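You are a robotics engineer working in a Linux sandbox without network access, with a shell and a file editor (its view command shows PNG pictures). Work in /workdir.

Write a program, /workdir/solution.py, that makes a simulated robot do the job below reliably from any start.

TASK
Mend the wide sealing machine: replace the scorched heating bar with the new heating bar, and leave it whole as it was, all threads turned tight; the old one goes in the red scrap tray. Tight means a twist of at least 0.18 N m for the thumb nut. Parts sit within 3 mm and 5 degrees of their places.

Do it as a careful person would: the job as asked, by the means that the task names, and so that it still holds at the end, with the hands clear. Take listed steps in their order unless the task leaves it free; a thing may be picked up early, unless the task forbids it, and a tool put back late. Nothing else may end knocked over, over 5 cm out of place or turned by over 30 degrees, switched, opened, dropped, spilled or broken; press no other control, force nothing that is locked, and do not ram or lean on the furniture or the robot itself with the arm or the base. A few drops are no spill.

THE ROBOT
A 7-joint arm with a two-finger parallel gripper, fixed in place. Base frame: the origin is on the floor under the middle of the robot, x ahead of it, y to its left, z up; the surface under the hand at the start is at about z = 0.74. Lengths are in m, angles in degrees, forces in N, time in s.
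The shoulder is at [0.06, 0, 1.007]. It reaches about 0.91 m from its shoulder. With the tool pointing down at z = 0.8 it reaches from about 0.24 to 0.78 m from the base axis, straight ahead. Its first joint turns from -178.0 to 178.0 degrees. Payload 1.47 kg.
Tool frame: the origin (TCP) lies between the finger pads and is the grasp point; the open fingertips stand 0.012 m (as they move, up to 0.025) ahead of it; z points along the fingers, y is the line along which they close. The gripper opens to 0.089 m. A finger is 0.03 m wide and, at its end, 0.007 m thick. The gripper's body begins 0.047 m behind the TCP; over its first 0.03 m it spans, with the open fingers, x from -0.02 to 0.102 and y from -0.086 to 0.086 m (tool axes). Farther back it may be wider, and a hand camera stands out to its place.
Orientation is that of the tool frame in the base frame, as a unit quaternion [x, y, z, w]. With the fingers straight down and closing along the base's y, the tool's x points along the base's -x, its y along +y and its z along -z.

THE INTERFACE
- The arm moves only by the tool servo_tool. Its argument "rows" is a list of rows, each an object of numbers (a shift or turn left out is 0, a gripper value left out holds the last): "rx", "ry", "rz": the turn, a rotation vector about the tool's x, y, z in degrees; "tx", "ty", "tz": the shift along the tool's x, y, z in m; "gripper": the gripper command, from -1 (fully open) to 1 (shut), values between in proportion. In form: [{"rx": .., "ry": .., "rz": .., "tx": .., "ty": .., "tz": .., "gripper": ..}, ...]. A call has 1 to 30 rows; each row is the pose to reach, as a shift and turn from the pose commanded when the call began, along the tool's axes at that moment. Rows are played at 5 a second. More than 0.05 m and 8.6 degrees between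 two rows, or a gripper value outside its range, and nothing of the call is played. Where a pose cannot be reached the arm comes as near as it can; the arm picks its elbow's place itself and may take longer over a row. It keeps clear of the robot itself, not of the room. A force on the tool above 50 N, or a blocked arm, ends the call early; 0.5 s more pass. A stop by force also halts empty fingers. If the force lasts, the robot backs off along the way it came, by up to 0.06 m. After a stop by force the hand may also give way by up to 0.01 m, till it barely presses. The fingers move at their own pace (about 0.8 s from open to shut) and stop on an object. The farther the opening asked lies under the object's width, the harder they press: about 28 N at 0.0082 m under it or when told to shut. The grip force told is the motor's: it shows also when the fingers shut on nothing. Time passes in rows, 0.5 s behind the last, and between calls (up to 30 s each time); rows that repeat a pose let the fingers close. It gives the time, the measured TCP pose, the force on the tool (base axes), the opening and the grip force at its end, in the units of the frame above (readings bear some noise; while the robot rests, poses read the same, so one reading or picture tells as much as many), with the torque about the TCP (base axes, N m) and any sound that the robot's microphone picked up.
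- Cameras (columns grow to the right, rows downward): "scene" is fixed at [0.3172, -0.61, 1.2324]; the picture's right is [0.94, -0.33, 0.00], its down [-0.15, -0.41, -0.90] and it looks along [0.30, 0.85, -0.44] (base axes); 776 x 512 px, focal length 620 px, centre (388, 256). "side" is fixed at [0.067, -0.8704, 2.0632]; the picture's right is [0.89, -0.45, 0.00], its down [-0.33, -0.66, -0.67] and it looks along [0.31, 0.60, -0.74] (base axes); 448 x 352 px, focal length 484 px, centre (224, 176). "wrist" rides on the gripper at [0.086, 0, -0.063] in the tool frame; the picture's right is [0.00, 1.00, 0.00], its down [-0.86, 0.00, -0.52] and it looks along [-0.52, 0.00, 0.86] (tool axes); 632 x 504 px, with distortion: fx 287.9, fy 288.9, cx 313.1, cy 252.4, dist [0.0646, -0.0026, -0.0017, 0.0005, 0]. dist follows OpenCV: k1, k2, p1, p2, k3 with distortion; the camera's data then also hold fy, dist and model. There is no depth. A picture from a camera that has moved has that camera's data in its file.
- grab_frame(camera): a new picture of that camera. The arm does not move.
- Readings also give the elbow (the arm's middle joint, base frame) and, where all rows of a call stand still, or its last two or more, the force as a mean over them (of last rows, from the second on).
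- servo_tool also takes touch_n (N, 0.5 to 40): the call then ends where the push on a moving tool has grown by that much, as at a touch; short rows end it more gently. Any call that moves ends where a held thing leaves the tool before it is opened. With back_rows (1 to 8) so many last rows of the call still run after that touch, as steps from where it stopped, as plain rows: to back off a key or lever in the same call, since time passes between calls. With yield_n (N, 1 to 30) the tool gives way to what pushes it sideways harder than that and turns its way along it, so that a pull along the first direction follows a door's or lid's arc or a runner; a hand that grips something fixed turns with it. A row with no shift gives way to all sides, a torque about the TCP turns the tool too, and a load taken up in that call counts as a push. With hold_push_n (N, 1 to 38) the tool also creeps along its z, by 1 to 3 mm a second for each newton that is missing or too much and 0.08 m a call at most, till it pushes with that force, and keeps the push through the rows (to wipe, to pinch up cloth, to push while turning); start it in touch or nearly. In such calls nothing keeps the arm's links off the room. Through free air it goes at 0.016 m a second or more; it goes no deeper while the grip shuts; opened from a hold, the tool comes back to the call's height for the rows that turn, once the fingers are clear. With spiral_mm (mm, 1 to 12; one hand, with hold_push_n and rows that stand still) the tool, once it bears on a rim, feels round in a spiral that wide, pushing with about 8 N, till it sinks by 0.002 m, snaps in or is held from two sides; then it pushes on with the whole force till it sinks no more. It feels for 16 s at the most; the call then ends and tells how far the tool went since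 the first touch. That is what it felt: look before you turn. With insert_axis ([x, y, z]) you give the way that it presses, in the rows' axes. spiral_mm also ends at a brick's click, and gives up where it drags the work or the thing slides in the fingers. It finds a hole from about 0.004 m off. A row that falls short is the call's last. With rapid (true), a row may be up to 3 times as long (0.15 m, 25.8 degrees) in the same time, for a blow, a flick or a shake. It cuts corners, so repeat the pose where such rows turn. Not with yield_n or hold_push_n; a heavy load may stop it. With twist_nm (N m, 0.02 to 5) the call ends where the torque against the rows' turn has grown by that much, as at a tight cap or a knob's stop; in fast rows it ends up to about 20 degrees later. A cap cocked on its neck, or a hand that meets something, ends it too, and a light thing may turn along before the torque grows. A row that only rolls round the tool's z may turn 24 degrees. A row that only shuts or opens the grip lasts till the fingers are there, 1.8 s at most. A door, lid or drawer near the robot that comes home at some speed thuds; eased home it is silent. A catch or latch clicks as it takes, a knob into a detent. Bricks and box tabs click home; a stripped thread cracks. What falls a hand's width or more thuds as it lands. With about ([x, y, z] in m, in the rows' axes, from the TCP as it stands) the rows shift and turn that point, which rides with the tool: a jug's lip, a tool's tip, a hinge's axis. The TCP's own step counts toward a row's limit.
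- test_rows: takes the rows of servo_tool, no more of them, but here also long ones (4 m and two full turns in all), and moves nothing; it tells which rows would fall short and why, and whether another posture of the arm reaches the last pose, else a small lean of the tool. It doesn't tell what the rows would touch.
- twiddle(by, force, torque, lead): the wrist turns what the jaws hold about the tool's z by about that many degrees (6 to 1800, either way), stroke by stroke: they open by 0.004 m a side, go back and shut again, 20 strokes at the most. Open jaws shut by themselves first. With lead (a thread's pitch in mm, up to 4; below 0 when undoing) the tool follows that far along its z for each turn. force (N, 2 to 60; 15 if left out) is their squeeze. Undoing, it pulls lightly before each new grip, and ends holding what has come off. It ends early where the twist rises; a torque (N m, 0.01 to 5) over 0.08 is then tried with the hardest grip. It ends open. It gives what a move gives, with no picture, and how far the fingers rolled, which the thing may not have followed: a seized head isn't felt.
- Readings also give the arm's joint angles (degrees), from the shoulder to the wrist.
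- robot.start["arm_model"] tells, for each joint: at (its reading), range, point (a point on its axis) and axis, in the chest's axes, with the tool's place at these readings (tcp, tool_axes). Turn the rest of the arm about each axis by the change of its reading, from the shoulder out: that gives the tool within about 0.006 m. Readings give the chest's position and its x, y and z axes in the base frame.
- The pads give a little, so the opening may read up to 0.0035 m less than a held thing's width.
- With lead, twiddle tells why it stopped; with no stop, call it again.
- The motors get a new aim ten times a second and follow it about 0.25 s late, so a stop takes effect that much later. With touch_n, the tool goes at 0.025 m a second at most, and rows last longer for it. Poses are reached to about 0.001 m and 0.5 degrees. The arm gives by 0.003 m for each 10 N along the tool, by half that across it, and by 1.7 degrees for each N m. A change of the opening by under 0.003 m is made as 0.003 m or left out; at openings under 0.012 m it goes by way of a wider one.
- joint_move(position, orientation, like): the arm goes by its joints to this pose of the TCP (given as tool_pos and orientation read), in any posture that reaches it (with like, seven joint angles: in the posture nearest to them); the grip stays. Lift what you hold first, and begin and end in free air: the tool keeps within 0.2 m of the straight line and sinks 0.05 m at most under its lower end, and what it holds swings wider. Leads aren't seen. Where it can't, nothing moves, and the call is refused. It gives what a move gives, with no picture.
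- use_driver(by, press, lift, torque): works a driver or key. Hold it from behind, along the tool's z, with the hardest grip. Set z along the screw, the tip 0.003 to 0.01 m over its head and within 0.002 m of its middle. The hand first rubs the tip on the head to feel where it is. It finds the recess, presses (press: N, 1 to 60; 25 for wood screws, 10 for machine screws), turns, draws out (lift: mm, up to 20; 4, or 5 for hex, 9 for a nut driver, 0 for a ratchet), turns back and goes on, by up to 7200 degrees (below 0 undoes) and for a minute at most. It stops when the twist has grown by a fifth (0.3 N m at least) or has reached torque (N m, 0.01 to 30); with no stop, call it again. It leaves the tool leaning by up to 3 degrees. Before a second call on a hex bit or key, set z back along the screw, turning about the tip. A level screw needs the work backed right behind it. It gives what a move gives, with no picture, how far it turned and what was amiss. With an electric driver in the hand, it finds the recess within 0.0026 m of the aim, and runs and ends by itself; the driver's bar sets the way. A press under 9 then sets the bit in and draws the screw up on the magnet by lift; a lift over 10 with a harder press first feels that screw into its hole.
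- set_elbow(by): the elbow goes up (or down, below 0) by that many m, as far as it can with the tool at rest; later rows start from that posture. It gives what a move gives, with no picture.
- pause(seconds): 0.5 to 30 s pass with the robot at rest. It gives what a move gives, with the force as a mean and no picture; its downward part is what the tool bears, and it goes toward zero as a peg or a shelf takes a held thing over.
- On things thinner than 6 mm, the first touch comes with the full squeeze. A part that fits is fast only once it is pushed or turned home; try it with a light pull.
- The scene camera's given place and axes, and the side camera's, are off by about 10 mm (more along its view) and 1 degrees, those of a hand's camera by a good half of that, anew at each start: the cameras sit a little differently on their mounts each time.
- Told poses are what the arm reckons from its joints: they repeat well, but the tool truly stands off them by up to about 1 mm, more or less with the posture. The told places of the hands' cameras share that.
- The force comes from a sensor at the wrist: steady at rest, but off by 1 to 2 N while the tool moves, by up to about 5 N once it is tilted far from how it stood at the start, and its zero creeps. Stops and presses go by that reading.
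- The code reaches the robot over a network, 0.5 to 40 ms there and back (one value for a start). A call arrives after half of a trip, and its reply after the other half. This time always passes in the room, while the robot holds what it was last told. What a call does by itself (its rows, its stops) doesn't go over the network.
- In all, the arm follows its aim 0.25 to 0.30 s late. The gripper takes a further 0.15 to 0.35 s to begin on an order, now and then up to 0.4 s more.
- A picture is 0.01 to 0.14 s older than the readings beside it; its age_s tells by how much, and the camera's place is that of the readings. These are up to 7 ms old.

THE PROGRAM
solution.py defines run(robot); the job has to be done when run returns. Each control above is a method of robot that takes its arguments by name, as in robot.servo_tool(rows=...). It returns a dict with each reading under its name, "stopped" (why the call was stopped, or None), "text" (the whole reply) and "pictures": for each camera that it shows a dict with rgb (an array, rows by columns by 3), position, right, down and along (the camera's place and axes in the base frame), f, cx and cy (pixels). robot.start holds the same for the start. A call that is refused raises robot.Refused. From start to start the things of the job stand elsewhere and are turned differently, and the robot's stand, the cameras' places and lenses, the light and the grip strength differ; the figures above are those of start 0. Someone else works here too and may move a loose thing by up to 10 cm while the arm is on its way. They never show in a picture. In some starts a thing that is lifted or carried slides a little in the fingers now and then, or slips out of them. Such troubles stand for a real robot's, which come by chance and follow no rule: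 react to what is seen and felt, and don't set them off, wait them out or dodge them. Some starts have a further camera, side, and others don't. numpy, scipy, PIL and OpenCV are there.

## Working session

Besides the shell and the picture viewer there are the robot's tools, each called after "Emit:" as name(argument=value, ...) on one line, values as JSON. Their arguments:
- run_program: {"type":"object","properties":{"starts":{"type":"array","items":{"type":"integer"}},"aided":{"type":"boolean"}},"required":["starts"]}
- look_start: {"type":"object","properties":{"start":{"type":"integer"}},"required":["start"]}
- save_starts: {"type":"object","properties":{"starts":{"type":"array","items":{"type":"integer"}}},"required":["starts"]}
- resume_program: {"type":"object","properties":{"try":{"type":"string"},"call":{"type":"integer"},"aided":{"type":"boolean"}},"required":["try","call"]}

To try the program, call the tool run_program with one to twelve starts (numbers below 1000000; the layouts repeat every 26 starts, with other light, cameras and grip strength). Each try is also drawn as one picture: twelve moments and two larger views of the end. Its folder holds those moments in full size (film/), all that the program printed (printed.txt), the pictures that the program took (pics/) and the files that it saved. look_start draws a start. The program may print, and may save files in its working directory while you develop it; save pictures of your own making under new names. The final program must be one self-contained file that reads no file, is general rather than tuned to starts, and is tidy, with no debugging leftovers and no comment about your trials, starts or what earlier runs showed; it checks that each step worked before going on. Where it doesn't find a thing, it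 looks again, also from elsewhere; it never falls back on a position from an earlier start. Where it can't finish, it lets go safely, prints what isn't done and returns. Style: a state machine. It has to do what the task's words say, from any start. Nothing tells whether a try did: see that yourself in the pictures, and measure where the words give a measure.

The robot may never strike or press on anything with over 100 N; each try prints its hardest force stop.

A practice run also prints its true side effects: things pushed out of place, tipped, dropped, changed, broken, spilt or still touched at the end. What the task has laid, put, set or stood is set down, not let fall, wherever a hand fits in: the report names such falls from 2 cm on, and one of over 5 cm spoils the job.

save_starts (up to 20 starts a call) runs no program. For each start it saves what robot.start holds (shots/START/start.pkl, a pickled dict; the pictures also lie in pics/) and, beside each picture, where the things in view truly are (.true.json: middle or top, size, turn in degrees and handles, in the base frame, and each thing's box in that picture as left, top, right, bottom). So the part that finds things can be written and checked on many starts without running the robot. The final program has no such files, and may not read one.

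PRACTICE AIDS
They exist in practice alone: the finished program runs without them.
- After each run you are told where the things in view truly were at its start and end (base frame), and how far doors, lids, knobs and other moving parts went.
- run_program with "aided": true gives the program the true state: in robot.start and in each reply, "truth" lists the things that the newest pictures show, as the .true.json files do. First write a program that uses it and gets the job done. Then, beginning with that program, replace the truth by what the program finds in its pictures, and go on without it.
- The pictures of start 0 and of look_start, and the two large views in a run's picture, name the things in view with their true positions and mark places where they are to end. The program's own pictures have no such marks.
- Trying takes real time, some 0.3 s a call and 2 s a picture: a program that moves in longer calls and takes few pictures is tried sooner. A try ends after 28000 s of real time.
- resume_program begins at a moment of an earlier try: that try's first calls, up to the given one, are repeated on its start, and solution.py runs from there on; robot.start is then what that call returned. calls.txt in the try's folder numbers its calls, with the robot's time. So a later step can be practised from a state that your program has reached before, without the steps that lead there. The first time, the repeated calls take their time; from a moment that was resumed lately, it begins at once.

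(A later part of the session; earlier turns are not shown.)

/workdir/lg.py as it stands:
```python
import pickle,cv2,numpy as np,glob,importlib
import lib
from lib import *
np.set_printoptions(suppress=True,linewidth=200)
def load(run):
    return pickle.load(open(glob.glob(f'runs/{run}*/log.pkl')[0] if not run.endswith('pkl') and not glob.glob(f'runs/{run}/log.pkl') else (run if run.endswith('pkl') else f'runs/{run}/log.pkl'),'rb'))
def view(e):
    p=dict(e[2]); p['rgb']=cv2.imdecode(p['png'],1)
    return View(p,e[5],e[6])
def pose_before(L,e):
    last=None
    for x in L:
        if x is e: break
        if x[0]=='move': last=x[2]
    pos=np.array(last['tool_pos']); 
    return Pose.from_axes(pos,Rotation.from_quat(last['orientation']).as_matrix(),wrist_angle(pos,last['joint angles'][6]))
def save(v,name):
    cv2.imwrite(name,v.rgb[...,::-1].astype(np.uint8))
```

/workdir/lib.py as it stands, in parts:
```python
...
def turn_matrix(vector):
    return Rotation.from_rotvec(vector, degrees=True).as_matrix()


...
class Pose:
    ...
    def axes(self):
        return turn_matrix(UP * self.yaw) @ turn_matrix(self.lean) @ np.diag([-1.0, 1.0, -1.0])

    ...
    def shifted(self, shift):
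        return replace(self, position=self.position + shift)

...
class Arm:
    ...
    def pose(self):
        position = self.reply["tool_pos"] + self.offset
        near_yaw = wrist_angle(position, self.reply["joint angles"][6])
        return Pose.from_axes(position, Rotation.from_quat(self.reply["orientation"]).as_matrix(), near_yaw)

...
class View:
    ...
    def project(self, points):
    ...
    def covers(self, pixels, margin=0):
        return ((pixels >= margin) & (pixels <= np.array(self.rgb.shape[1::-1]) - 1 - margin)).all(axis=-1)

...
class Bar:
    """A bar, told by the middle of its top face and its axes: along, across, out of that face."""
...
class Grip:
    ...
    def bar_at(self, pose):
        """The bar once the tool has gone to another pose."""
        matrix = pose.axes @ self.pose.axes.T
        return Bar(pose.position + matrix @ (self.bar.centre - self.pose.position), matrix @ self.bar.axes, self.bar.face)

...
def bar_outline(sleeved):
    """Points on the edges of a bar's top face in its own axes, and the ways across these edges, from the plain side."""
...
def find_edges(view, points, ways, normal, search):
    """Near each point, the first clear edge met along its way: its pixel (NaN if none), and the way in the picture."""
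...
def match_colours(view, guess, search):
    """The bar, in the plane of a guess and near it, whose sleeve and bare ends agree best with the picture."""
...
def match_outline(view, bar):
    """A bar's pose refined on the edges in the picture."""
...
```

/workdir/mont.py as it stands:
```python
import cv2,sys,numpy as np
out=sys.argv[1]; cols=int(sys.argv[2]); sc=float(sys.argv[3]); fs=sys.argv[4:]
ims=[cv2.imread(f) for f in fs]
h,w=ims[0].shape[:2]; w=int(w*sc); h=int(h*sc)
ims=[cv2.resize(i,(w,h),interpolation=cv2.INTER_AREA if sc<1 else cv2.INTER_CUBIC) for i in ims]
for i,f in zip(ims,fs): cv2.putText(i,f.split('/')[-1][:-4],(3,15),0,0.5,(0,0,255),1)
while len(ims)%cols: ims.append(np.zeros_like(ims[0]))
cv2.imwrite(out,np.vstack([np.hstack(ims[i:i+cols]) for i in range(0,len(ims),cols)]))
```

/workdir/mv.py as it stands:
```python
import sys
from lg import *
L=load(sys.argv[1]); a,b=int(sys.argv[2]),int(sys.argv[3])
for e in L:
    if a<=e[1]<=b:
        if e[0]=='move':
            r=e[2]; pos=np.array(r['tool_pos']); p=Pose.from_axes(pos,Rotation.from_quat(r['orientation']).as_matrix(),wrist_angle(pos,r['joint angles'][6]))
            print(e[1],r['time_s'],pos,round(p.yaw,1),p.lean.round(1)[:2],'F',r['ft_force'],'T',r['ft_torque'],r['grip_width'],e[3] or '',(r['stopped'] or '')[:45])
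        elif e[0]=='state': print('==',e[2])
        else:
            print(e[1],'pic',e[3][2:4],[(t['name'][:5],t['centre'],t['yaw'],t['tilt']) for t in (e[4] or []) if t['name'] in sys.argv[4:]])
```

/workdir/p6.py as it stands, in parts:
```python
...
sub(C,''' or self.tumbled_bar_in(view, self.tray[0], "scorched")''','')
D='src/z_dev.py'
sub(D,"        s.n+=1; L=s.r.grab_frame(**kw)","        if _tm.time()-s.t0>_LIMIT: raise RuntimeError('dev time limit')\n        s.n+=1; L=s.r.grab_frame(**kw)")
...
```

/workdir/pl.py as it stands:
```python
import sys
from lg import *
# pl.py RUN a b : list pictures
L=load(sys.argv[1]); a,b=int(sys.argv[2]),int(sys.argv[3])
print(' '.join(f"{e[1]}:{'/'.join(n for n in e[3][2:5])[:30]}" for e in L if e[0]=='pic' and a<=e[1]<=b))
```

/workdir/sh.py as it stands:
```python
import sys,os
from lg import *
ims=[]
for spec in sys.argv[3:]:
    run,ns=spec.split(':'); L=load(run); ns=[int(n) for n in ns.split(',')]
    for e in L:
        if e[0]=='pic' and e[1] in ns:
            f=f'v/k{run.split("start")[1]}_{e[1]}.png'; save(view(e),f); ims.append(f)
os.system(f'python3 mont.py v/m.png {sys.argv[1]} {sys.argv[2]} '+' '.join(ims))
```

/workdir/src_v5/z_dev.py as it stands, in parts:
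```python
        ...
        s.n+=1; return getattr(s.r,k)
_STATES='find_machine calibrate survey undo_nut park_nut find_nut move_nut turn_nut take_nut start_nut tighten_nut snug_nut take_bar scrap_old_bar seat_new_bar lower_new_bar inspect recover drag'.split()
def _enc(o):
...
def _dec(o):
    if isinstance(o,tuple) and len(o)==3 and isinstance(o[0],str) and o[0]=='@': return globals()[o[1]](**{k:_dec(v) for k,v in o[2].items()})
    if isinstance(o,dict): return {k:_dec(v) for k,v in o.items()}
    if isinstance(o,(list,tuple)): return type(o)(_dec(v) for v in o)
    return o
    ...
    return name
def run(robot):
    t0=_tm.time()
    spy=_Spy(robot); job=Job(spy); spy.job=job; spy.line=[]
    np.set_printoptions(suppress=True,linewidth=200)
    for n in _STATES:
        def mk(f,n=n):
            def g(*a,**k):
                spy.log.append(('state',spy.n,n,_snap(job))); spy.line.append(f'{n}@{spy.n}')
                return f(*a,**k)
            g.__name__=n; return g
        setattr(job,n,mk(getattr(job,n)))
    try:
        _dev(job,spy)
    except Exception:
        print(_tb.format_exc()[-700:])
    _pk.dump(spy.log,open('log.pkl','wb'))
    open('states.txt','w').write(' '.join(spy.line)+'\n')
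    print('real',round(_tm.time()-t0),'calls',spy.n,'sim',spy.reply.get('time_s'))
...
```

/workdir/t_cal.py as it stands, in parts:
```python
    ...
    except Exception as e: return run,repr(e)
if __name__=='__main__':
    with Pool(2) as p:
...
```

View /workdir/v/m.png

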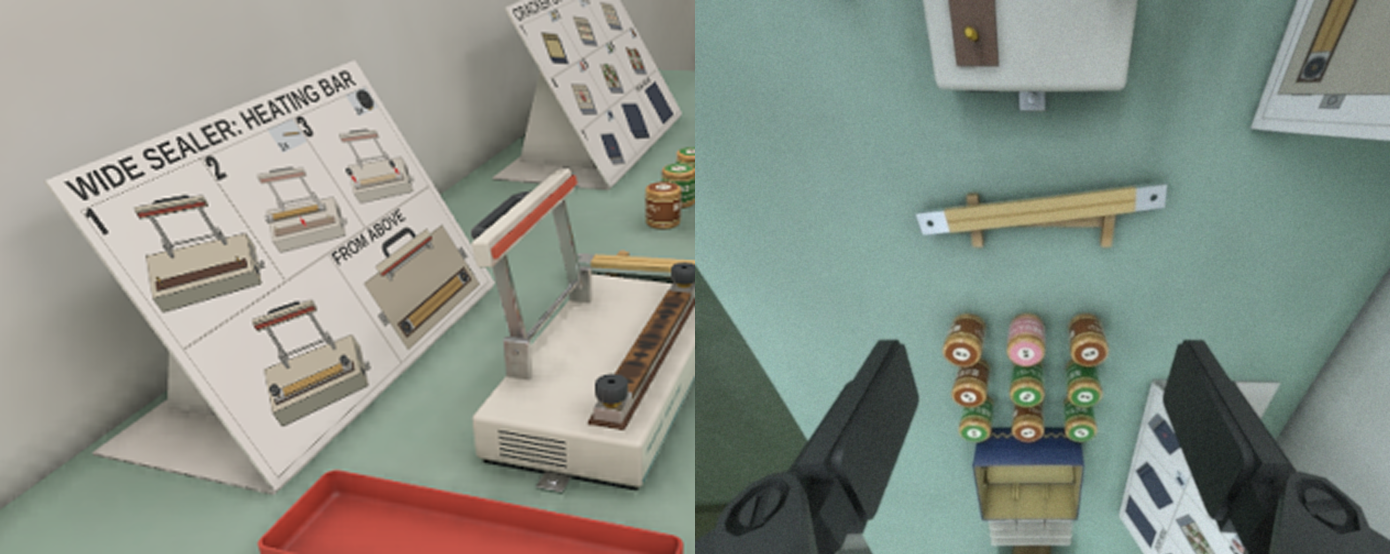

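Emit:
run_program(starts=[222,223,224,225,226,227,228,229,230,231,232,233])

```text
start 222: the program ran to its end; ended at 644 s after 315 calls; force stops 0; side effects: none; picture: runs/029_start222/film.png
truly, at the start (base frame, m): new heating bar middle [0.548, -0.251, 0.758], turned -15.0 degrees; thumb nut middle [0.53, 0.148, 0.817], turned -90.0 degrees; thumb nut middle [0.53, -0.088, 0.817], turned -90.0 degrees; scorched heating bar middle [0.53, 0.03, 0.801], turned -90.0 degrees; scrap tray top [0.59, 0.3, 0.744], turned -90.0 degrees; press bar middle [0.649, 0.03, 0.908], turned to 100.0 degrees (shut 0.0, open 100.0); red scrap tray middle [0.59, 0.3, 0.754], turned -90.0 degrees
truly, at the end (base frame, m): new heating bar middle [0.53, 0.03, 0.801], turned -90.0 degrees; thumb nut middle [0.53, 0.148, 0.817], turned -81.0 degrees; thumb nut middle [0.53, -0.088, 0.817], turned -73.0 degrees; scorched heating bar middle [0.59, 0.301, 0.75], turned -1.0 degrees; scrap tray top [0.59, 0.3, 0.744], turned -90.0 degrees; press bar middle [0.649, 0.03, 0.908], turned to 100.0 degrees (shut 0.0, open 100.0); leaflet middle [0.831, -0.042, 0.873], turned -99.0 degrees; red scrap tray middle [0.59, 0.3, 0.754], turned -90.0 degrees; bar rest middle [0.571, -0.256, 0.746], turned 12.0 degrees
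truly, parts that move: press bar turns from 0 (shut) to 100 (open) degrees: 100 at the start, 100 to 100 on the way, 100 at the end
Thumb nut 1 is tight at 0.38 N m.
Thumb nut 2 is tight at 0.34 N m.
Done: the old bar is in the scrap tray, the new one is in its place, and both nuts are tight.
real 939 calls 315 sim 643.9

start 223: the program ran to its end; ended at 723 s after 353 calls; force stops 0; side effects: none; picture: runs/029_start223/film.png
truly, at the start (base frame, m): new heating bar middle [0.437, -0.082, 0.746], turned -1.0 degrees; thumb nut middle [0.53, 0.248, 0.817], turned -90.0 degrees; thumb nut middle [0.53, 0.012, 0.817], turned -90.0 degrees; scorched heating bar middle [0.53, 0.13, 0.801], turned -90.0 degrees; scrap tray top [0.59, 0.4, 0.744], turned -90.0 degrees; bar rest middle [0.58, -0.145, 0.746], turned 0.0 degrees; press bar middle [0.649, 0.13, 0.908], turned to 100.0 degrees (shut 0.0, open 100.0); soy cracker pack middle [0.479, -0.303, 0.767], turned -16.0 degrees; shrimp cracker pack middle [0.56, -0.303, 0.767], turned 95.0 degrees; soy cracker pack middle [0.641, -0.303, 0.767], turned -154.0 degrees; soy cracker pack middle [0.479, -0.384, 0.767], turned -53.0 degrees; seaweed cracker pack middle [0.56, -0.384, 0.767], turned 58.0 degrees; seaweed cracker pack middle [0.641, -0.384, 0.767], turned 169.0 degrees
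truly, at the end (base frame, m): new heating bar middle [0.53, 0.13, 0.801], turned -90.0 degrees; thumb nut middle [0.53, 0.248, 0.817], turned -78.0 degrees; thumb nut middle [0.53, 0.012, 0.817], turned -126.0 degrees; scorched heating bar middle [0.59, 0.402, 0.75], turned 1.0 degrees; scrap tray top [0.59, 0.4, 0.744], turned -90.0 degrees; press bar middle [0.649, 0.13, 0.908], turned to 100.0 degrees (shut 0.0, open 100.0); leaflet middle [0.866, 0.073, 0.873], turned -89.0 degrees; red scrap tray middle [0.59, 0.4, 0.754], turned -90.0 degrees; bar rest middle [0.58, -0.145, 0.746], turned 0.0 degrees
truly, parts that move: press bar turns from 0 (shut) to 100 (open) degrees: 100 at the start, 100 to 100 on the way, 100 at the end
start_nut: the nut has slid in the fingers
Thumb nut 1 is tight at 0.42 N m.
Thumb nut 2 is tight at 0.41 N m.
Done: the old bar is in the scrap tray, the new one is in its place, and both nuts are tight.
real 1055 calls 353 sim 722.9

start 224: the program ran to its end; ended at 761 s after 373 calls; force stops 0; side effects: none; picture: runs/029_start224/film.png
truly, at the start (base frame, m): new heating bar middle [0.538, -0.283, 0.746], turned -176.0 degrees; thumb nut middle [0.53, 0.198, 0.817], turned -90.0 degrees; thumb nut middle [0.53, -0.038, 0.817], turned -90.0 degrees; scorched heating bar middle [0.53, 0.08, 0.801], turned -90.0 degrees; scrap tray top [0.59, 0.35, 0.744], turned -90.0 degrees; press bar middle [0.649, 0.08, 0.908], turned to 100.0 degrees (shut 0.0, open 100.0); red scrap tray middle [0.59, 0.35, 0.754], turned -90.0 degrees
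truly, at the end (base frame, m): new heating bar middle [0.53, 0.08, 0.801], turned -90.0 degrees; thumb nut middle [0.53, 0.198, 0.817], turned -71.0 degrees; thumb nut middle [0.53, -0.038, 0.817], turned -88.0 degrees; scorched heating bar middle [0.59, 0.352, 0.75], turned 1.0 degrees; scrap tray top [0.59, 0.35, 0.744], turned -90.0 degrees; press bar middle [0.649, 0.08, 0.908], turned to 100.0 degrees (shut 0.0, open 100.0); leaflet middle [0.864, 0.056, 0.873], turned -90.0 degrees; red scrap tray middle [0.59, 0.35, 0.754], turned -90.0 degrees; bar rest middle [0.58, -0.195, 0.746], turned 0.0 degrees
truly, parts that move: press bar turns from 0 (shut) to 100 (open) degrees: 100 at the start, 100 to 100 on the way, 100 at the end
seat_new_bar: the heating bar doesn't show in the fingers
take_nut: a thumb nut has gone from its place
Thumb nut 1 is tight at 0.33 N m.
Thumb nut 2 is tight at 0.33 N m.
Done: the old bar is in the scrap tray, the new one is in its place, and both nuts are tight.
real 1086 calls 373 sim 761.0

start 225: the program ran to its end; ended at 723 s after 335 calls; force stops 0; side effects: none; picture: runs/029_start225/film.png
truly, at the start (base frame, m): new heating bar middle [0.63, -0.112, 0.752], turned -134.0 degrees; thumb nut middle [0.53, 0.248, 0.817], turned -90.0 degrees; thumb nut middle [0.53, 0.012, 0.817], turned -90.0 degrees; scorched heating bar middle [0.53, 0.13, 0.801], turned -90.0 degrees; scrap tray top [0.59, 0.4, 0.744], turned -90.0 degrees; soy cracker pack middle [0.479, -0.303, 0.767], turned -16.0 degrees; soy cracker pack middle [0.479, -0.384, 0.767], turned -53.0 degrees; shrimp cracker pack middle [0.56, -0.303, 0.767], turned 95.0 degrees; seaweed cracker pack middle [0.56, -0.384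, 0.767], turned 58.0 degrees; seaweed cracker pack middle [0.479, -0.465, 0.767], turned -90.0 degrees; bar rest middle [0.611, -0.157, 0.746], turned 26.0 degrees; soy cracker pack middle [0.641, -0.303, 0.767], turned -154.0 degrees
truly, at the end (base frame, m): new heating bar middle [0.53, 0.13, 0.801], turned -90.0 degrees; thumb nut middle [0.53, 0.248, 0.817], turned -78.0 degrees; thumb nut middle [0.53, 0.012, 0.817], turned -111.0 degrees; scorched heating bar middle [0.589, 0.402, 0.75], turned 1.0 degrees; scrap tray top [0.59, 0.4, 0.744], turned -90.0 degrees; press bar middle [0.649, 0.13, 0.908], turned to 100.0 degrees (shut 0.0, open 100.0); leaflet middle [0.873, 0.142, 0.873], turned -92.0 degrees; red scrap tray middle [0.59, 0.4, 0.754], turned -90.0 degrees; bar rest middle [0.611, -0.157, 0.746], turned 26.0 degrees
truly, parts that move: press bar turns from 0 (shut) to 100 (open) degrees: 100 at the start, 100 to 100 on the way, 100 at the end
Thumb nut 1 is tight at 0.37 N m.
Thumb nut 2 is tight at 0.42 N m.
Done: the old bar is in the scrap tray, the new one is in its place, and both nuts are tight.
real 1028 calls 335 sim 722.8

start 226: the program ran to its end; ended at 733 s after 364 calls; force stops 0; side effects: none; picture: runs/029_start226/film.png
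truly, at the start (base frame, m): new heating bar middle [0.649, -0.332, 0.746], turned -176.0 degrees; thumb nut middle [0.53, 0.148, 0.817], turned -90.0 degrees; thumb nut middle [0.53, -0.088, 0.817], turned -90.0 degrees; scorched heating bar middle [0.53, 0.03, 0.801], turned -90.0 degrees; scrap tray top [0.59, 0.3, 0.744], turned -90.0 degrees; press bar middle [0.649, 0.03, 0.908], turned to 100.0 degrees (shut 0.0, open 100.0); bar rest middle [0.58, -0.245, 0.746], turned 0.0 degrees
truly, at the end (base frame, m): new heating bar middle [0.53, 0.031, 0.801], turned -90.0 degrees; thumb nut middle [0.53, 0.148, 0.817], turned -68.0 degrees; thumb nut middle [0.53, -0.088, 0.817], turned -155.0 degrees; scorched heating bar middle [0.589, 0.304, 0.75], turned 1.0 degrees; scrap tray top [0.59, 0.301, 0.744], turned -90.0 degrees; press bar middle [0.649, 0.03, 0.908], turned to 100.0 degrees (shut 0.0, open 100.0); leaflet middle [0.785, -0.003, 0.873], turned -91.0 degrees; red scrap tray middle [0.59, 0.301, 0.754], turned -90.0 degrees; bar rest middle [0.58, -0.245, 0.746], turned 0.0 degrees
truly, parts that move: press bar turns from 0 (shut) to 100 (open) degrees: 100 at the start, 100 to 100 on the way, 100 at the end
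take_nut: a thumb nut has gone from its place
Thumb nut 1 is tight at 0.39 N m.
Thumb nut 2 is tight at 0.36 N m.
Done: the old bar is in the scrap tray, the new one is in its place, and both nuts are tight.
real 1071 calls 364 sim 733.2

start 227: the program ran to its end; ended at 684 s after 322 calls; force stops 0; side effects: none; picture: runs/029_start227/film.png
truly, at the start (base frame, m): new heating bar middle [0.605, -0.067, 0.746], turned 6.0 degrees; thumb nut middle [0.53, 0.248, 0.817], turned -90.0 degrees; thumb nut middle [0.53, 0.012, 0.817], turned -90.0 degrees; scorched heating bar middle [0.53, 0.13, 0.801], turned -90.0 degrees; scrap tray top [0.59, 0.4, 0.744], turned -90.0 degrees; soy cracker pack middle [0.479, -0.303, 0.767], turned -16.0 degrees; bar rest middle [0.58, -0.145, 0.746], turned 0.0 degrees; shrimp cracker pack middle [0.56, -0.303, 0.767], turned 95.0 degrees; press bar middle [0.649, 0.13, 0.908], turned to 100.0 degrees (shut 0.0, open 100.0); soy cracker pack middle [0.479, -0.384, 0.767], turned -53.0 degrees; soy cracker pack middle [0.641, -0.303, 0.767], turned -154.0 degrees; seaweed cracker pack middle [0.56, -0.384, 0.767], turned 58.0 degrees
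truly, at the end (base frame, m): new heating bar middle [0.53, 0.13, 0.801], turned 90.0 degrees; thumb nut middle [0.53, 0.248, 0.817], turned -78.0 degrees; thumb nut middle [0.53, 0.012, 0.817], turned -116.0 degrees; scorched heating bar middle [0.589, 0.401, 0.75], turned 1.0 degrees; scrap tray top [0.59, 0.4, 0.744], turned -90.0 degrees; press bar middle [0.649, 0.13, 0.908], turned to 100.0 degrees (shut 0.0, open 100.0); leaflet middle [0.875, 0.137, 0.873], turned -91.0 degrees; red scrap tray middle [0.59, 0.4, 0.754], turned -90.0 degrees; bar rest middle [0.58, -0.145, 0.746], turned 0.0 degrees
truly, parts that move: press bar turns from 0 (shut) to 100 (open) degrees: 100 at the start, 100 to 100 on the way, 100 at the end
Thumb nut 1 is tight at 0.33 N m.
Thumb nut 2 is tight at 0.41 N m.
Done: the old bar is in the scrap tray, the new one is in its place, and both nuts are tight.
real 968 calls 322 sim 684.1

start 228: the program ran to its end; ended at 685 s after 322 calls; force stops 0; side effects: none; picture: runs/029_start228/film.png
truly, at the start (base frame, m): new heating bar middle [0.694, -0.28, 0.746], turned -177.0 degrees; thumb nut middle [0.63, 0.198, 0.817], turned -90.0 degrees; thumb nut middle [0.63, -0.038, 0.817], turned -90.0 degrees; scorched heating bar middle [0.63, 0.08, 0.801], turned -90.0 degrees; scrap tray top [0.69, 0.35, 0.744], turned -90.0 degrees; red scrap tray middle [0.69, 0.35, 0.754], turned -90.0 degrees; press bar middle [0.749, 0.08, 0.908], turned to 100.0 degrees (shut 0.0, open 100.0)
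truly, at the end (base frame, m): new heating bar middle [0.631, 0.081, 0.801], turned -90.0 degrees; thumb nut middle [0.63, 0.198, 0.817], turned -80.0 degrees; thumb nut middle [0.63, -0.038, 0.817], turned -19.0 degrees; scorched heating bar middle [0.688, 0.351, 0.75], turned -1.0 degrees; scrap tray top [0.69, 0.35, 0.744], turned -90.0 degrees; press bar middle [0.749, 0.08, 0.908], turned to 100.0 degrees (shut 0.0, open 100.0); leaflet middle [0.927, 0.027, 0.873], turned -81.0 degrees; red scrap tray middle [0.69, 0.35, 0.754], turned -90.0 degrees; bar rest middle [0.68, -0.195, 0.746], turned 0.0 degrees
truly, parts that move: press bar turns from 0 (shut) to 100 (open) degrees: 100 at the start, 100 to 100 on the way, 100 at the end
Thumb nut 1 is tight at 0.39 N m.
Thumb nut 2 is tight at 0.38 N m.
Done: the old bar is in the scrap tray, the new one is in its place, and both nuts are tight.
real 947 calls 322 sim 685.1

start 229: the program ran to its end; ended at 807 s after 417 calls; force stops 0; side effects: none; picture: runs/029_start229/film.png
truly, at the start (base frame, m): new heating bar middle [0.473, -0.244, 0.758], turned 151.0 degrees; thumb nut middle [0.53, 0.098, 0.817], turned -90.0 degrees; thumb nut middle [0.53, -0.138, 0.817], turned -90.0 degrees; scorched heating bar middle [0.53, -0.02, 0.801], turned -90.0 degrees; scrap tray top [0.59, 0.25, 0.744], turned -90.0 degrees; press bar middle [0.649, -0.02, 0.908], turned to 100.0 degrees (shut 0.0, open 100.0); red scrap tray middle [0.59, 0.25, 0.754], turned -90.0 degrees; bar rest middle [0.54, -0.292, 0.746], turned -23.0 degrees; leaflet middle [0.828, -0.053, 0.873], turned -95.0 degrees
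truly, at the end (base frame, m): new heating bar middle [0.531, -0.02, 0.801], turned 90.0 degrees; thumb nut middle [0.53, 0.098, 0.817], turned -57.0 degrees; thumb nut middle [0.53, -0.138, 0.817], turned -158.0 degrees; scorched heating bar middle [0.588, 0.249, 0.75], turned 1.0 degrees; scrap tray top [0.59, 0.25, 0.744], turned -90.0 degrees; press bar middle [0.649, -0.02, 0.908], turned to 100.0 degrees (shut 0.0, open 100.0); leaflet middle [0.828, -0.053, 0.873], turned -95.0 degrees; red scrap tray middle [0.59, 0.25, 0.754], turned -90.0 degrees; bar rest middle [0.54, -0.292, 0.746], turned -23.0 degrees
truly, parts that move: press bar turns from 0 (shut) to 100 (open) degrees: 100 at the start, 100 to 100 on the way, 100 at the end
scrap_old_bar: the held thing has left the fingers
take_nut: a thumb nut has gone from its place
Thumb nut 1 is tight at 0.40 N m.
start_nut: the nut has slid in the fingers
Thumb nut 2 is tight at 0.38 N m.
Done: the old bar is in the scrap tray, the new one is in its place, and both nuts are tight.
real 1187 calls 417 sim 806.5

start 230: the program ran to its end; ended at 685 s after 329 calls; force stops 0; side effects: none; picture: runs/029_start230/film.png
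truly, at the start (base frame, m): new heating bar middle [0.383, -0.174, 0.746], turned 118.0 degrees; thumb nut middle [0.53, 0.148, 0.817], turned -90.0 degrees; thumb nut middle [0.53, -0.088, 0.817], turned -90.0 degrees; scorched heating bar middle [0.53, 0.03, 0.801], turned -90.0 degrees; scrap tray top [0.59, 0.3, 0.744], turned -90.0 degrees; press bar middle [0.649, 0.03, 0.908], turned to 100.0 degrees (shut 0.0, open 100.0)
truly, at the end (base frame, m): new heating bar middle [0.53, 0.03, 0.801], turned 90.0 degrees; thumb nut middle [0.53, 0.148, 0.817], turned -72.0 degrees; thumb nut middle [0.53, -0.088, 0.817], turned -53.0 degrees; scorched heating bar middle [0.591, 0.301, 0.75], turned -1.0 degrees; scrap tray top [0.59, 0.3, 0.744], turned -90.0 degrees; press bar middle [0.649, 0.03, 0.908], turned to 100.0 degrees (shut 0.0, open 100.0); leaflet middle [0.871, 0.064, 0.873], turned -89.0 degrees; red scrap tray middle [0.59, 0.3, 0.754], turned -90.0 degrees; bar rest middle [0.58, -0.245, 0.746], turned 0.0 degrees
truly, parts that move: press bar turns from 0 (shut) to 100 (open) degrees: 100 at the start, 100 to 100 on the way, 100 at the end
Thumb nut 1 is tight at 0.36 N m.
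Thumb nut 2 is tight at 0.37 N m.
Done: the old bar is in the scrap tray, the new one is in its place, and both nuts are tight.
real 982 calls 329 sim 684.6

start 231: the program ran to its end; ended at 725 s after 340 calls; force stops 0; side effects: none; picture: runs/029_start231/film.png
truly, at the start (base frame, m): new heating bar middle [0.544, -0.14, 0.758], turned 6.0 degrees; thumb nut middle [0.63, 0.298, 0.817], turned -90.0 degrees; thumb nut middle [0.63, 0.062, 0.817], turned -90.0 degrees; scorched heating bar middle [0.63, 0.18, 0.801], turned -90.0 degrees; scrap tray top [0.69, 0.45, 0.744], turned -90.0 degrees; soy cracker pack middle [0.579, -0.253, 0.767], turned -16.0 degrees; bar rest middle [0.621, -0.143, 0.746], turned -18.0 degrees
truly, at the end (base frame, m): new heating bar middle [0.63, 0.18, 0.801], turned 90.0 degrees; thumb nut middle [0.63, 0.298, 0.817], turned -64.0 degrees; thumb nut middle [0.63, 0.062, 0.817], turned -83.0 degrees; scorched heating bar middle [0.688, 0.452, 0.75], turned 1.0 degrees; scrap tray top [0.69, 0.45, 0.744], turned -90.0 degrees; press bar middle [0.749, 0.18, 0.908], turned to 100.0 degrees (shut 0.0, open 100.0); leaflet middle [0.892, 0.11, 0.873], turned -94.0 degrees; red scrap tray middle [0.69, 0.45, 0.754], turned -90.0 degrees; bar rest middle [0.62, -0.143, 0.746], turned -18.0 degrees
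truly, parts that move: press bar turns from 0 (shut) to 100 (open) degrees: 100 at the start, 100 to 100 on the way, 100 at the end
take_bar: the held thing has left the fingers
Thumb nut 1 is tight at 0.42 N m.
Thumb nut 2 is tight at 0.32 N m.
Done: the old bar is in the scrap tray, the new one is in its place, and both nuts are tight.
real 1004 calls 340 sim 725.0

start 232: the program ran to its end; ended at 863 s after 454 calls; force stops 0; side effects: none; picture: runs/029_start232/film.png
truly, at the start (base frame, m): new heating bar middle [0.666, -0.226, 0.746], turned 2.0 degrees; thumb nut middle [0.63, 0.098, 0.817], turned -90.0 degrees; thumb nut middle [0.63, -0.138, 0.817], turned -90.0 degrees; scorched heating bar middle [0.63, -0.02, 0.801], turned -90.0 degrees; scrap tray top [0.69, 0.25, 0.744], turned -90.0 degrees; red scrap tray middle [0.69, 0.25, 0.754], turned -90.0 degrees
truly, at the end (base frame, m): new heating bar middle [0.631, -0.02, 0.801], turned 90.0 degrees; thumb nut middle [0.63, 0.098, 0.817], turned -72.0 degrees; thumb nut middle [0.63, -0.138, 0.817], turned 56.0 degrees; scorched heating bar middle [0.691, 0.251, 0.75], turned -1.0 degrees; scrap tray top [0.69, 0.25, 0.744], turned -90.0 degrees; press bar middle [0.749, -0.02, 0.908], turned to 100.0 degrees (shut 0.0, open 100.0); red scrap tray middle [0.69, 0.25, 0.754], turned -90.0 degrees; bar rest middle [0.68, -0.295, 0.746], turned 0.0 degrees; leaflet middle [0.978, 0.098, 0.873], turned -89.0 degrees
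truly, parts that move: press bar turns from 0 (shut) to 100 (open) degrees: 100 at the start, 100 to 100 on the way, 100 at the end
park_nut: the held thing has left the fingers
seat_new_bar: the heating bar doesn't show in the fingers
lower_new_bar: the new bar isn't home
take_nut: a thumb nut has gone from its place
Thumb nut 1 is tight at 0.42 N m.
Thumb nut 2 is tight at 0.37 N m.
Done: the old bar is in the scrap tray, the new one is in its place, and both nuts are tight.
real 1242 calls 454 sim 862.6

start 233: the program ran to its end; ended at 966 s after 450 calls; force stops 0; side effects: none; picture: runs/029_start233/film.png
truly, at the start (base frame, m): new heating bar middle [0.602, -0.171, 0.758], turned -166.0 degrees; thumb nut middle [0.63, 0.198, 0.817], turned -90.0 degrees; thumb nut middle [0.63, -0.038, 0.817], turned -90.0 degrees; scorched heating bar middle [0.63, 0.08, 0.801], turned -90.0 degrees; scrap tray top [0.69, 0.35, 0.744], turned -90.0 degrees; press bar middle [0.749, 0.08, 0.908], turned to 100.0 degrees (shut 0.0, open 100.0)
truly, at the end (base frame, m): new heating bar middle [0.63, 0.08, 0.801], turned -90.0 degrees; thumb nut middle [0.63, 0.198, 0.817], turned -23.0 degrees; thumb nut middle [0.63, -0.038, 0.817], turned -122.0 degrees; scorched heating bar middle [0.69, 0.345, 0.75], turned 1.0 degrees; scrap tray top [0.69, 0.351, 0.744], turned -90.0 degrees; press bar middle [0.749, 0.08, 0.908], turned to 100.0 degrees (shut 0.0, open 100.0); leaflet middle [0.9, 0.008, 0.873], turned -87.0 degrees; red scrap tray middle [0.69, 0.351, 0.754], turned -90.0 degrees; bar rest middle [0.68, -0.194, 0.746], turned 0.0 degrees
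truly, parts that move: press bar turns from 0 (shut) to 100 (open) degrees: 100 at the start, 100 to 100 on the way, 100 at the end
park_nut: the held thing has left the fingers
take_bar: the held thing has left the fingers
scrap_old_bar: the held thing has left the fingers
take_nut: a thumb nut has gone from its place
Thumb nut 1 is tight at 0.41 N m.
take_nut: a thumb nut has gone from its place
Thumb nut 2 is tight at 0.32 N m.
Done: the old bar is in the scrap tray, the new one is in its place, and both nuts are tight.
real 1457 calls 450 sim 965.9
```

```bash
cd /workdir; for s in 224 232; do cat runs/029_start$s/states.txt; done; cat runs/029_*/notes.txt | grep -v JM | cut -c1-170 | head -20; python3 - <<'E'
from lg import *
import os
for run in ('029_start224','029_start232'):
    L=load(run)
    for i,e in enumerate(L):
        if e[0]=='state' and e[2]=='recover':
            prev=[x for x in L[:i] if x[0]=='state'][-1]
            if prev[2]=='seat_new_bar': print(run,prev[1],e[1]); os.system(f'python3 mv.py {run} {prev[1]} {e[1]+6} | cut -c1-150')
E
```

```text
find_machine@0 calibrate@2 survey@31 undo_nut@38 park_nut@79 find_nut@91 undo_nut@94 park_nut@134 find_nut@146 take_bar@149 scrap_old_bar@159 take_bar@173 seat_new_bar@184 recover@185 take_bar@190 seat_new_bar@201 lower_new_bar@218 take_nut@223 recover@227 find_nut@230 move_nut@238 park_nut@243 find_nut@254 take_nut@257 start_nut@262 tighten_nut@270 snug_nut@304 take_nut@314 start_nut@321 tighten_nut@330 snug_nut@362 inspect@368
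find_machine@0 calibrate@3 survey@35 undo_nut@42 park_nut@81 recover@89 find_nut@92 move_nut@94 park_nut@99 find_nut@110 undo_nut@113 park_nut@153 find_nut@165 take_bar@168 scrap_old_bar@178 take_bar@192 seat_new_bar@203 recover@209 take_bar@216 seat_new_bar@227 lower_new_bar@252 recover@258 take_bar@261 seat_new_bar@272 lower_new_bar@296 take_nut@302 recover@309 find_nut@312 move_nut@319 park_nut@324 find_nut@335 take_nut@338 start_nut@343 tighten_nut@351 snug_nut@383 take_nut@394 start_nut@401 tighten_nut@409 snug_nut@441 inspect@449
   !! 162 328.9 [0.5301, 0.0152, 0.8809] 0.0 stopped in row 3: the held thing left the tool; the commanded pose is  
   !! 191 401.2 [0.5085, -0.1443, 0.8041] 0.0 stopped in row 7: the held thing left the tool; the commanded pose is  
   !! 89 167.8 [0.5212, -0.0895, 0.7844] 0.0 stopped in row 5: the held thing left the tool; the commanded pose is  
   !! 140 299.5 [0.5396, 0.1752, 0.8601] 0.0 stopped in row 5: the held thing left the tool; the commanded pose is  {'heard': 'thud'}
   !! 193 392.5 [0.6304, 0.1163, 0.8582] 0.0 stopped in row 11: the held thing left the tool; the commanded pose is 
   !! 208 415.0 [0.6297, 0.1164, 0.8822] 0.0 stopped in row 3: the held thing left the tool; the commanded pose is  
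184 376.1 [ 0.5028 -0.2851  0.8016] 4.4 [-0.  -0.1] F [0.3, 0.5, -1.9] T [-0.08, 0.11, -0.02] 0.024 {'touch_n': 10} 
== seat_new_bar
185 pic ['held_bar', 'carry_bar'] []
== recover
186 380.6 [ 0.504  -0.2855  0.7657] 4.2 [-0.  -0.5] F [-0.3, 0.6, -0.4] T [-0.1, -0.12, -0.02] 0.024 {'touch_n': 5} stopped in row 12: the force on th
187 381.7 [ 0.5039 -0.2853  0.7657] 4.2 [-0.  -0.5] F [-0.2, 0.6, -0.8] T [-0.05, -0.06, 0.01] 0.024 {'touch_n': 5} stopped in row 3: the force on the
188 383.0 [ 0.5039 -0.2853  0.7657] 4.2 [-0.  -0.5] F [0.3, 0.4, -0.2] T [-0.05, 0.06, -0.01] 0.0365  
189 384.4 [ 0.5041 -0.2853  0.816 ] 4.2 [-0.  -0.5] F [0.2, 0.2, -0.4] T [-0.03, 0.03, -0.01] 0.0365  
190 386.1 [ 0.5035 -0.2856  0.9793] 4.4 [-0.1 -0.1] F [0.2, 0.3, -0.3] T [-0.04, 0.04, -0.01] 0.0365  
== take_bar
191 387.0 [ 0.5037 -0.2856  1.0196] 4.4 [-0.1 -0.1] F [-0.3, 0.5, -0.3] T [-0.07, -0.03, -0.02] 0.0365  
203 406.4 [ 0.6309 -0.2276  0.8056] 2.4 [ -0.1 -15.2] F [0.5, -0.4, -1.5] T [0.06, 0.15, 0.02] 0.0241 {'touch_n': 10} 
== seat_new_bar
204 pic ['held_bar', 'carry_bar'] []
205 408.6 [ 0.6318 -0.2275  0.8835] 2.4 [  0.1 -14.9] F [0.3, -0.4, -1.9] T [0.07, 0.09, 0.03] 0.0241  
206 410.3 [ 0.5247 -0.2271  0.8833] 2.4 [  0.1 -14.8] F [0.5, -0.7, -1.9] T [0.11, 0.13, 0.04] 0.0241  
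207 413.3 [ 0.5249 -0.0555  0.8843] 90.0 [  0.3 -15.1] F [0.1, 0.0, -2.0] T [-0.04, 0.02, 0.0] 0.0241  
208 415.0 [ 0.63   -0.0555  0.8831] 89.8 [ -0.2 -15.2] F [0.2, -0.4, -1.8] T [0.0, 0.04, 0.01] 0.0241  
209 pic ['held_bar', 'seat_new_bar'] []
== recover
210 417.8 [ 0.6302 -0.0555  0.8836] 90.0 [ -0.2 -15.1] F [0.2, 0.1, -2.1] T [-0.04, 0.03, 0.01] 0.0241 {'touch_n': 10} 
211 425.8 [ 0.4502 -0.0558  0.8833] 90.0 [ -0.1 -15. ] F [0.3, 0.1, -2.1] T [-0.05, 0.05, 0.02] 0.0241 {'touch_n': 10} 
212 432.5 [ 0.4509 -0.0566  0.7693] 90.0 [ -0.1 -15.2] F [-0.4, -0.2, -0.6] T [-0.03, 0.0, -0.05] 0.0241 {'touch_n': 5} stopped in row 30: the force o
213 433.5 [ 0.4508 -0.0565  0.7694] 90.0 [ -0.1 -15.2] F [0.2, -0.3, -1.7] T [-0.01, 0.03, 0.01] 0.0241 {'touch_n': 5} stopped in row 3: the force on 
214 434.9 [ 0.4509 -0.0565  0.7694] 89.9 [  0.3 -14.7] F [0.1, -0.2, -0.2] T [0.05, 0.02, 0.01] 0.0365  
215 436.2 [ 0.4504 -0.0558  0.8196] 89.9 [  0.3 -14.7] F [0.1, -0.3, -0.5] T [0.07, 0.03, 0.0] 0.0365  
029_start224 184 185
029_start232 203 209
```

```bash
cd /workdir; python3 sh.py 3 0.72 029_start224:185,201,202 029_start232:204,209,228 2>&1 | tail -1; python3 pl.py 029_start224 180 210; python3 pl.py 029_start232 200 255
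```

```text
181:checked/take_bar/g 185:held_bar/carry_bar/seat_new_ba 193:look_over/search/locate_bar 196:checked/take_bar/g 198:checked/take_bar/g 202:held_bar/carry_bar/seat_new_ba 207:held_bar/seat_new_bar/g 210:held_bar/line_up/seat_new_bar
200:checked/take_bar/g 204:held_bar/carry_bar/seat_new_ba 209:held_bar/seat_new_bar/g 219:look_over/search/locate_bar 222:checked/take_bar/g 224:checked/take_bar/g 228:held_bar/carry_bar/seat_new_ba 232:held_bar/seat_new_bar/g 235:held_bar/line_up/seat_new_bar 238:held_bar/line_up/seat_new_bar 241:held_bar/line_up/seat_new_bar 244:held_bar/line_up/seat_new_bar 247:held_bar/line_up/seat_new_bar 250:held_bar/line_up/seat_new_bar 252:held_bar/seat_new_bar/g
```

View /workdir/v/m.png

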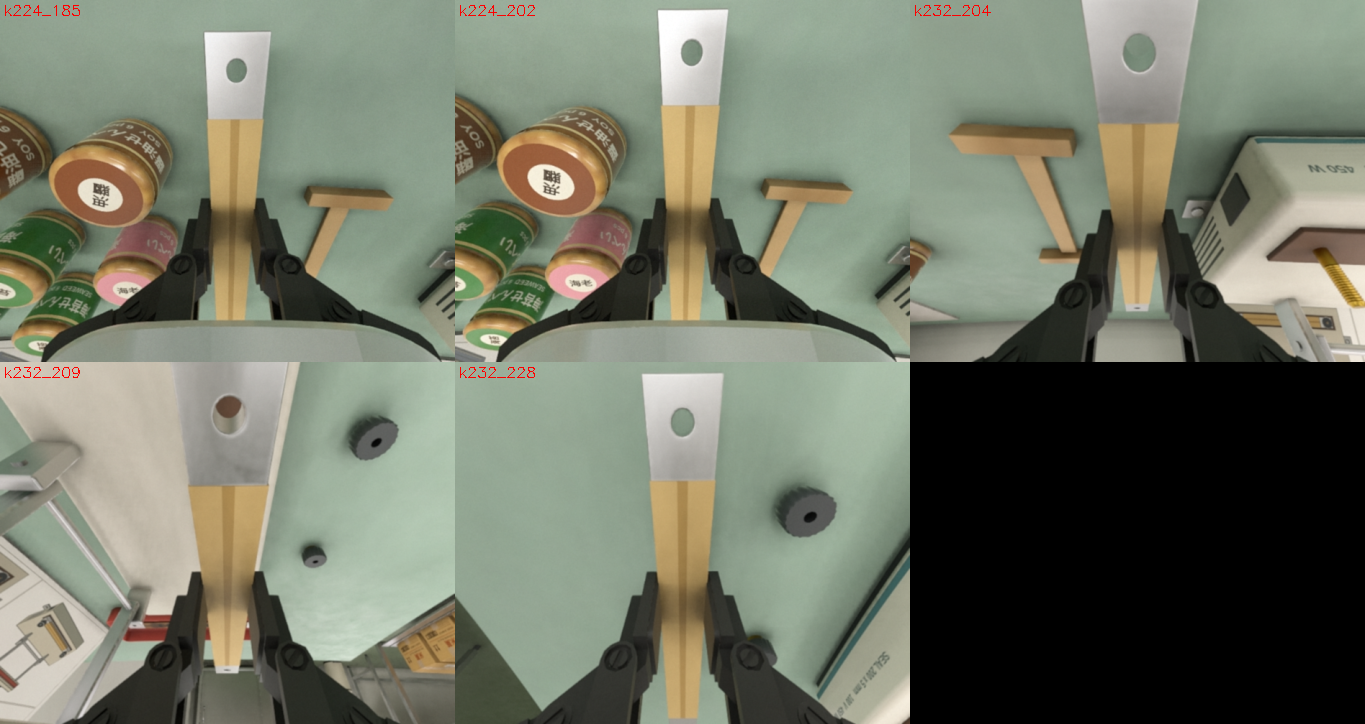

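```bash
cd /workdir; cat > t_hb.py <<'E'
import sys
from lg import *
exec(open('src/z_dev.py').read().split('def run(robot)')[0].split('_STATES=')[1].split('\n',1)[1].replace('_copy','copy').replace('globals()','vars(lib)'))
import copy
def grip_before(L,n):
    st=[x for x in L if x[0]=='state' and x[1]<n][-1]
    return _dec(st[3])
def trace(v,guess,pivot):
    for tip in (0,-4,4,-9,9,-15,15,-22,22):
        matrix = turn_matrix(guess.axes[:, 1] * tip)
        bar = Bar(pivot + matrix @ (guess.centre - pivot), matrix @ guess.axes, guess.face); o=[]
        for _ in range(3):
            bar = match_outline(v, match_colours(v, bar, 0.03))
            o.append((round(float(bar.share),2),round(float(np.degrees(np.arcsin(bar.axes[2,0]))),1),(1000*(pivot-bar.centre)@bar.axes).round(1).tolist()))
        print(tip,o)
if __name__=='__main__':
  for run,n in (('029_start224',185),('029_start232',209)):
    L=load(run); e=[x for x in L if x[0]=='pic' and x[1]==n][0]; d=grip_before(L,n)
    g=d['job']['grip']; pose=pose_before(L,e); pose=pose.shifted(d['arm']['offset']); v=view(e)
    print(run,(1000*(pose.position-g.bar_at(pose).centre)@g.bar_at(pose).axes).round(1)); trace(v,g.bar_at(pose),pose.position)
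E
python3 t_hb.py
```

```text
029_start224 [35.4 -0.3 15.1]
0 [(0.43, -0.1, [35.4, -0.1, 15.6]), (0.43, -0.1, [35.4, -0.1, 15.6]), (0.43, -0.1, [35.4, -0.1, 15.6])]
-4 [(0.43, -0.1, [35.4, -0.1, 15.6]), (0.43, -0.1, [35.4, -0.1, 15.6]), (0.43, -0.1, [35.4, -0.1, 15.6])]
4 [(0.43, -0.1, [35.4, -0.1, 15.5]), (0.43, -0.1, [35.4, -0.1, 15.6]), (0.43, -0.1, [35.4, -0.1, 15.5])]
-9 [(0.43, -0.1, [35.4, -0.1, 15.6]), (0.43, -0.1, [35.4, -0.1, 15.6]), (0.43, -0.1, [35.4, -0.1, 15.6])]
9 [(0.17, -0.1, [19.9, -0.1, 15.6]), (0.43, -0.1, [35.4, -0.1, 15.6]), (0.43, -0.1, [35.4, -0.1, 15.6])]
-15 [(0.43, -0.1, [35.4, -0.1, 15.6]), (0.43, -0.1, [35.4, -0.1, 15.6]), (0.43, -0.1, [35.4, -0.1, 15.6])]
15 [(0.43, -0.1, [35.4, -0.1, 15.6]), (0.43, -0.1, [35.4, -0.1, 15.5]), (0.43, -0.1, [35.4, -0.1, 15.6])]
-22 [(0.03, 23.2, [116.6, -1.2, 10.9]), (0.13, 24.3, [105.6, 0.7, 7.1]), (0.12, 26.8, [105.7, 0.9, 2.6])]
22 [(0.43, -0.1, [35.4, -0.2, 15.6]), (0.43, -0.1, [35.4, -0.2, 15.6]), (0.43, -0.1, [35.4, -0.2, 15.6])]
029_start232 [35.4  0.1 17.6]
0 [(0.42, 0.0, [35.3, -0.5, 17.7]), (0.42, 0.0, [35.3, -0.5, 17.7]), (0.42, 0.0, [35.3, -0.5, 17.8])]
-4 [(0.42, 0.0, [35.3, -0.5, 17.7]), (0.42, 0.0, [35.3, -0.5, 17.7]), (0.42, -0.0, [35.3, -0.5, 17.8])]
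4 [(0.42, 0.0, [35.3, -0.4, 17.7]), (0.42, -0.0, [35.3, -0.5, 17.8]), (0.42, 0.0, [35.3, -0.5, 17.8])]
-9 [(0.42, 0.0, [35.3, -0.5, 17.7]), (0.42, 0.0, [35.3, -0.5, 17.8]), (0.42, -0.0, [35.3, -0.5, 17.8])]
9 [(0.42, 0.0, [35.3, -0.5, 17.7]), (0.42, 0.0, [35.3, -0.5, 17.7]), (0.42, 0.0, [35.3, -0.5, 17.7])]
-15 [(0.37, 10.9, [27.8, -0.8, 16.8]), (0.42, -0.0, [35.3, -0.6, 17.8]), (0.42, 0.0, [35.3, -0.6, 17.7])]
15 [(0.42, 0.0, [35.3, -0.4, 17.7]), (0.42, 0.0, [35.3, -0.4, 17.7]), (0.42, 0.0, [35.3, -0.4, 17.8])]
-22 [(0.09, 20.3, [21.5, -0.5, 20.3]), (0.2, 19.4, [26.0, -1.0, 23.1]), (0.5, 18.9, [29.7, -1.4, 25.0])]
22 [(0.3, -22.5, [37.1, -0.6, 20.2]), (0.33, -22.3, [37.2, -0.6, 20.4]), (0.3, -22.5, [37.1, -0.6, 20.3])]
```

```bash
cd /workdir; cat > t_hb2.py <<'E'
from t_hb import *
ims=[]
for run,n in (('029_start224',185),('029_start232',209)):
    L=load(run); e=[x for x in L if x[0]=='pic' and x[1]==n][0]; d=grip_before(L,n)
    g=d['job']['grip']; pose=pose_before(L,e); pose=pose.shifted(d['arm']['offset']); v=view(e)
    bar=match_outline(v,g.bar_at(pose))
    marks,ways=bar_outline(True); P=bar.centre+marks@bar.axes.T
    found,cw=find_edges(v,P,ways@bar.axes.T,bar.axes[:,2],0.001); px=v.project(P); miss=((px-found)*cw).sum(1)
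    rays=v.position-P; rg=np.linalg.norm(rays,axis=1); long=abs(ways[:,0])<0.1
    vis=v.covers(px,3)&(long|(rays@bar.axes[:,2]>0.27*rg)); good=vis&(abs(np.nan_to_num(miss,nan=10))<np.maximum(0.8,0.00045*v.focal[0]/rg))
    print(run,good[long].sum(),vis[long].sum(),good[~long].sum(),vis[~long].sum(),np.isnan(miss[vis&long]).sum(),np.isnan(miss[vis&~long]).sum())
    im=cv2.resize(v.rgb[:,200:440],None,fx=2.4,fy=2.4,interpolation=cv2.INTER_CUBIC).clip(0,255).astype(np.uint8)
    for p,a,b,f in zip(px,vis,good,found):
        if a: cv2.circle(im,tuple(np.round((p-[200,0]+0.5)*2.4).astype(int)),2,(0,200,0) if b else (255,0,0) if np.isfinite(f[0]) else (0,0,255),-1)
    ims.append(im[:1000])
cv2.imwrite('v/m.png',np.hstack(ims)[...,::-1])
E
python3 t_hb2.py
```

```text
029_start224 90 128 26 60 28 30
029_start232 120 128 10 24 1 0
```

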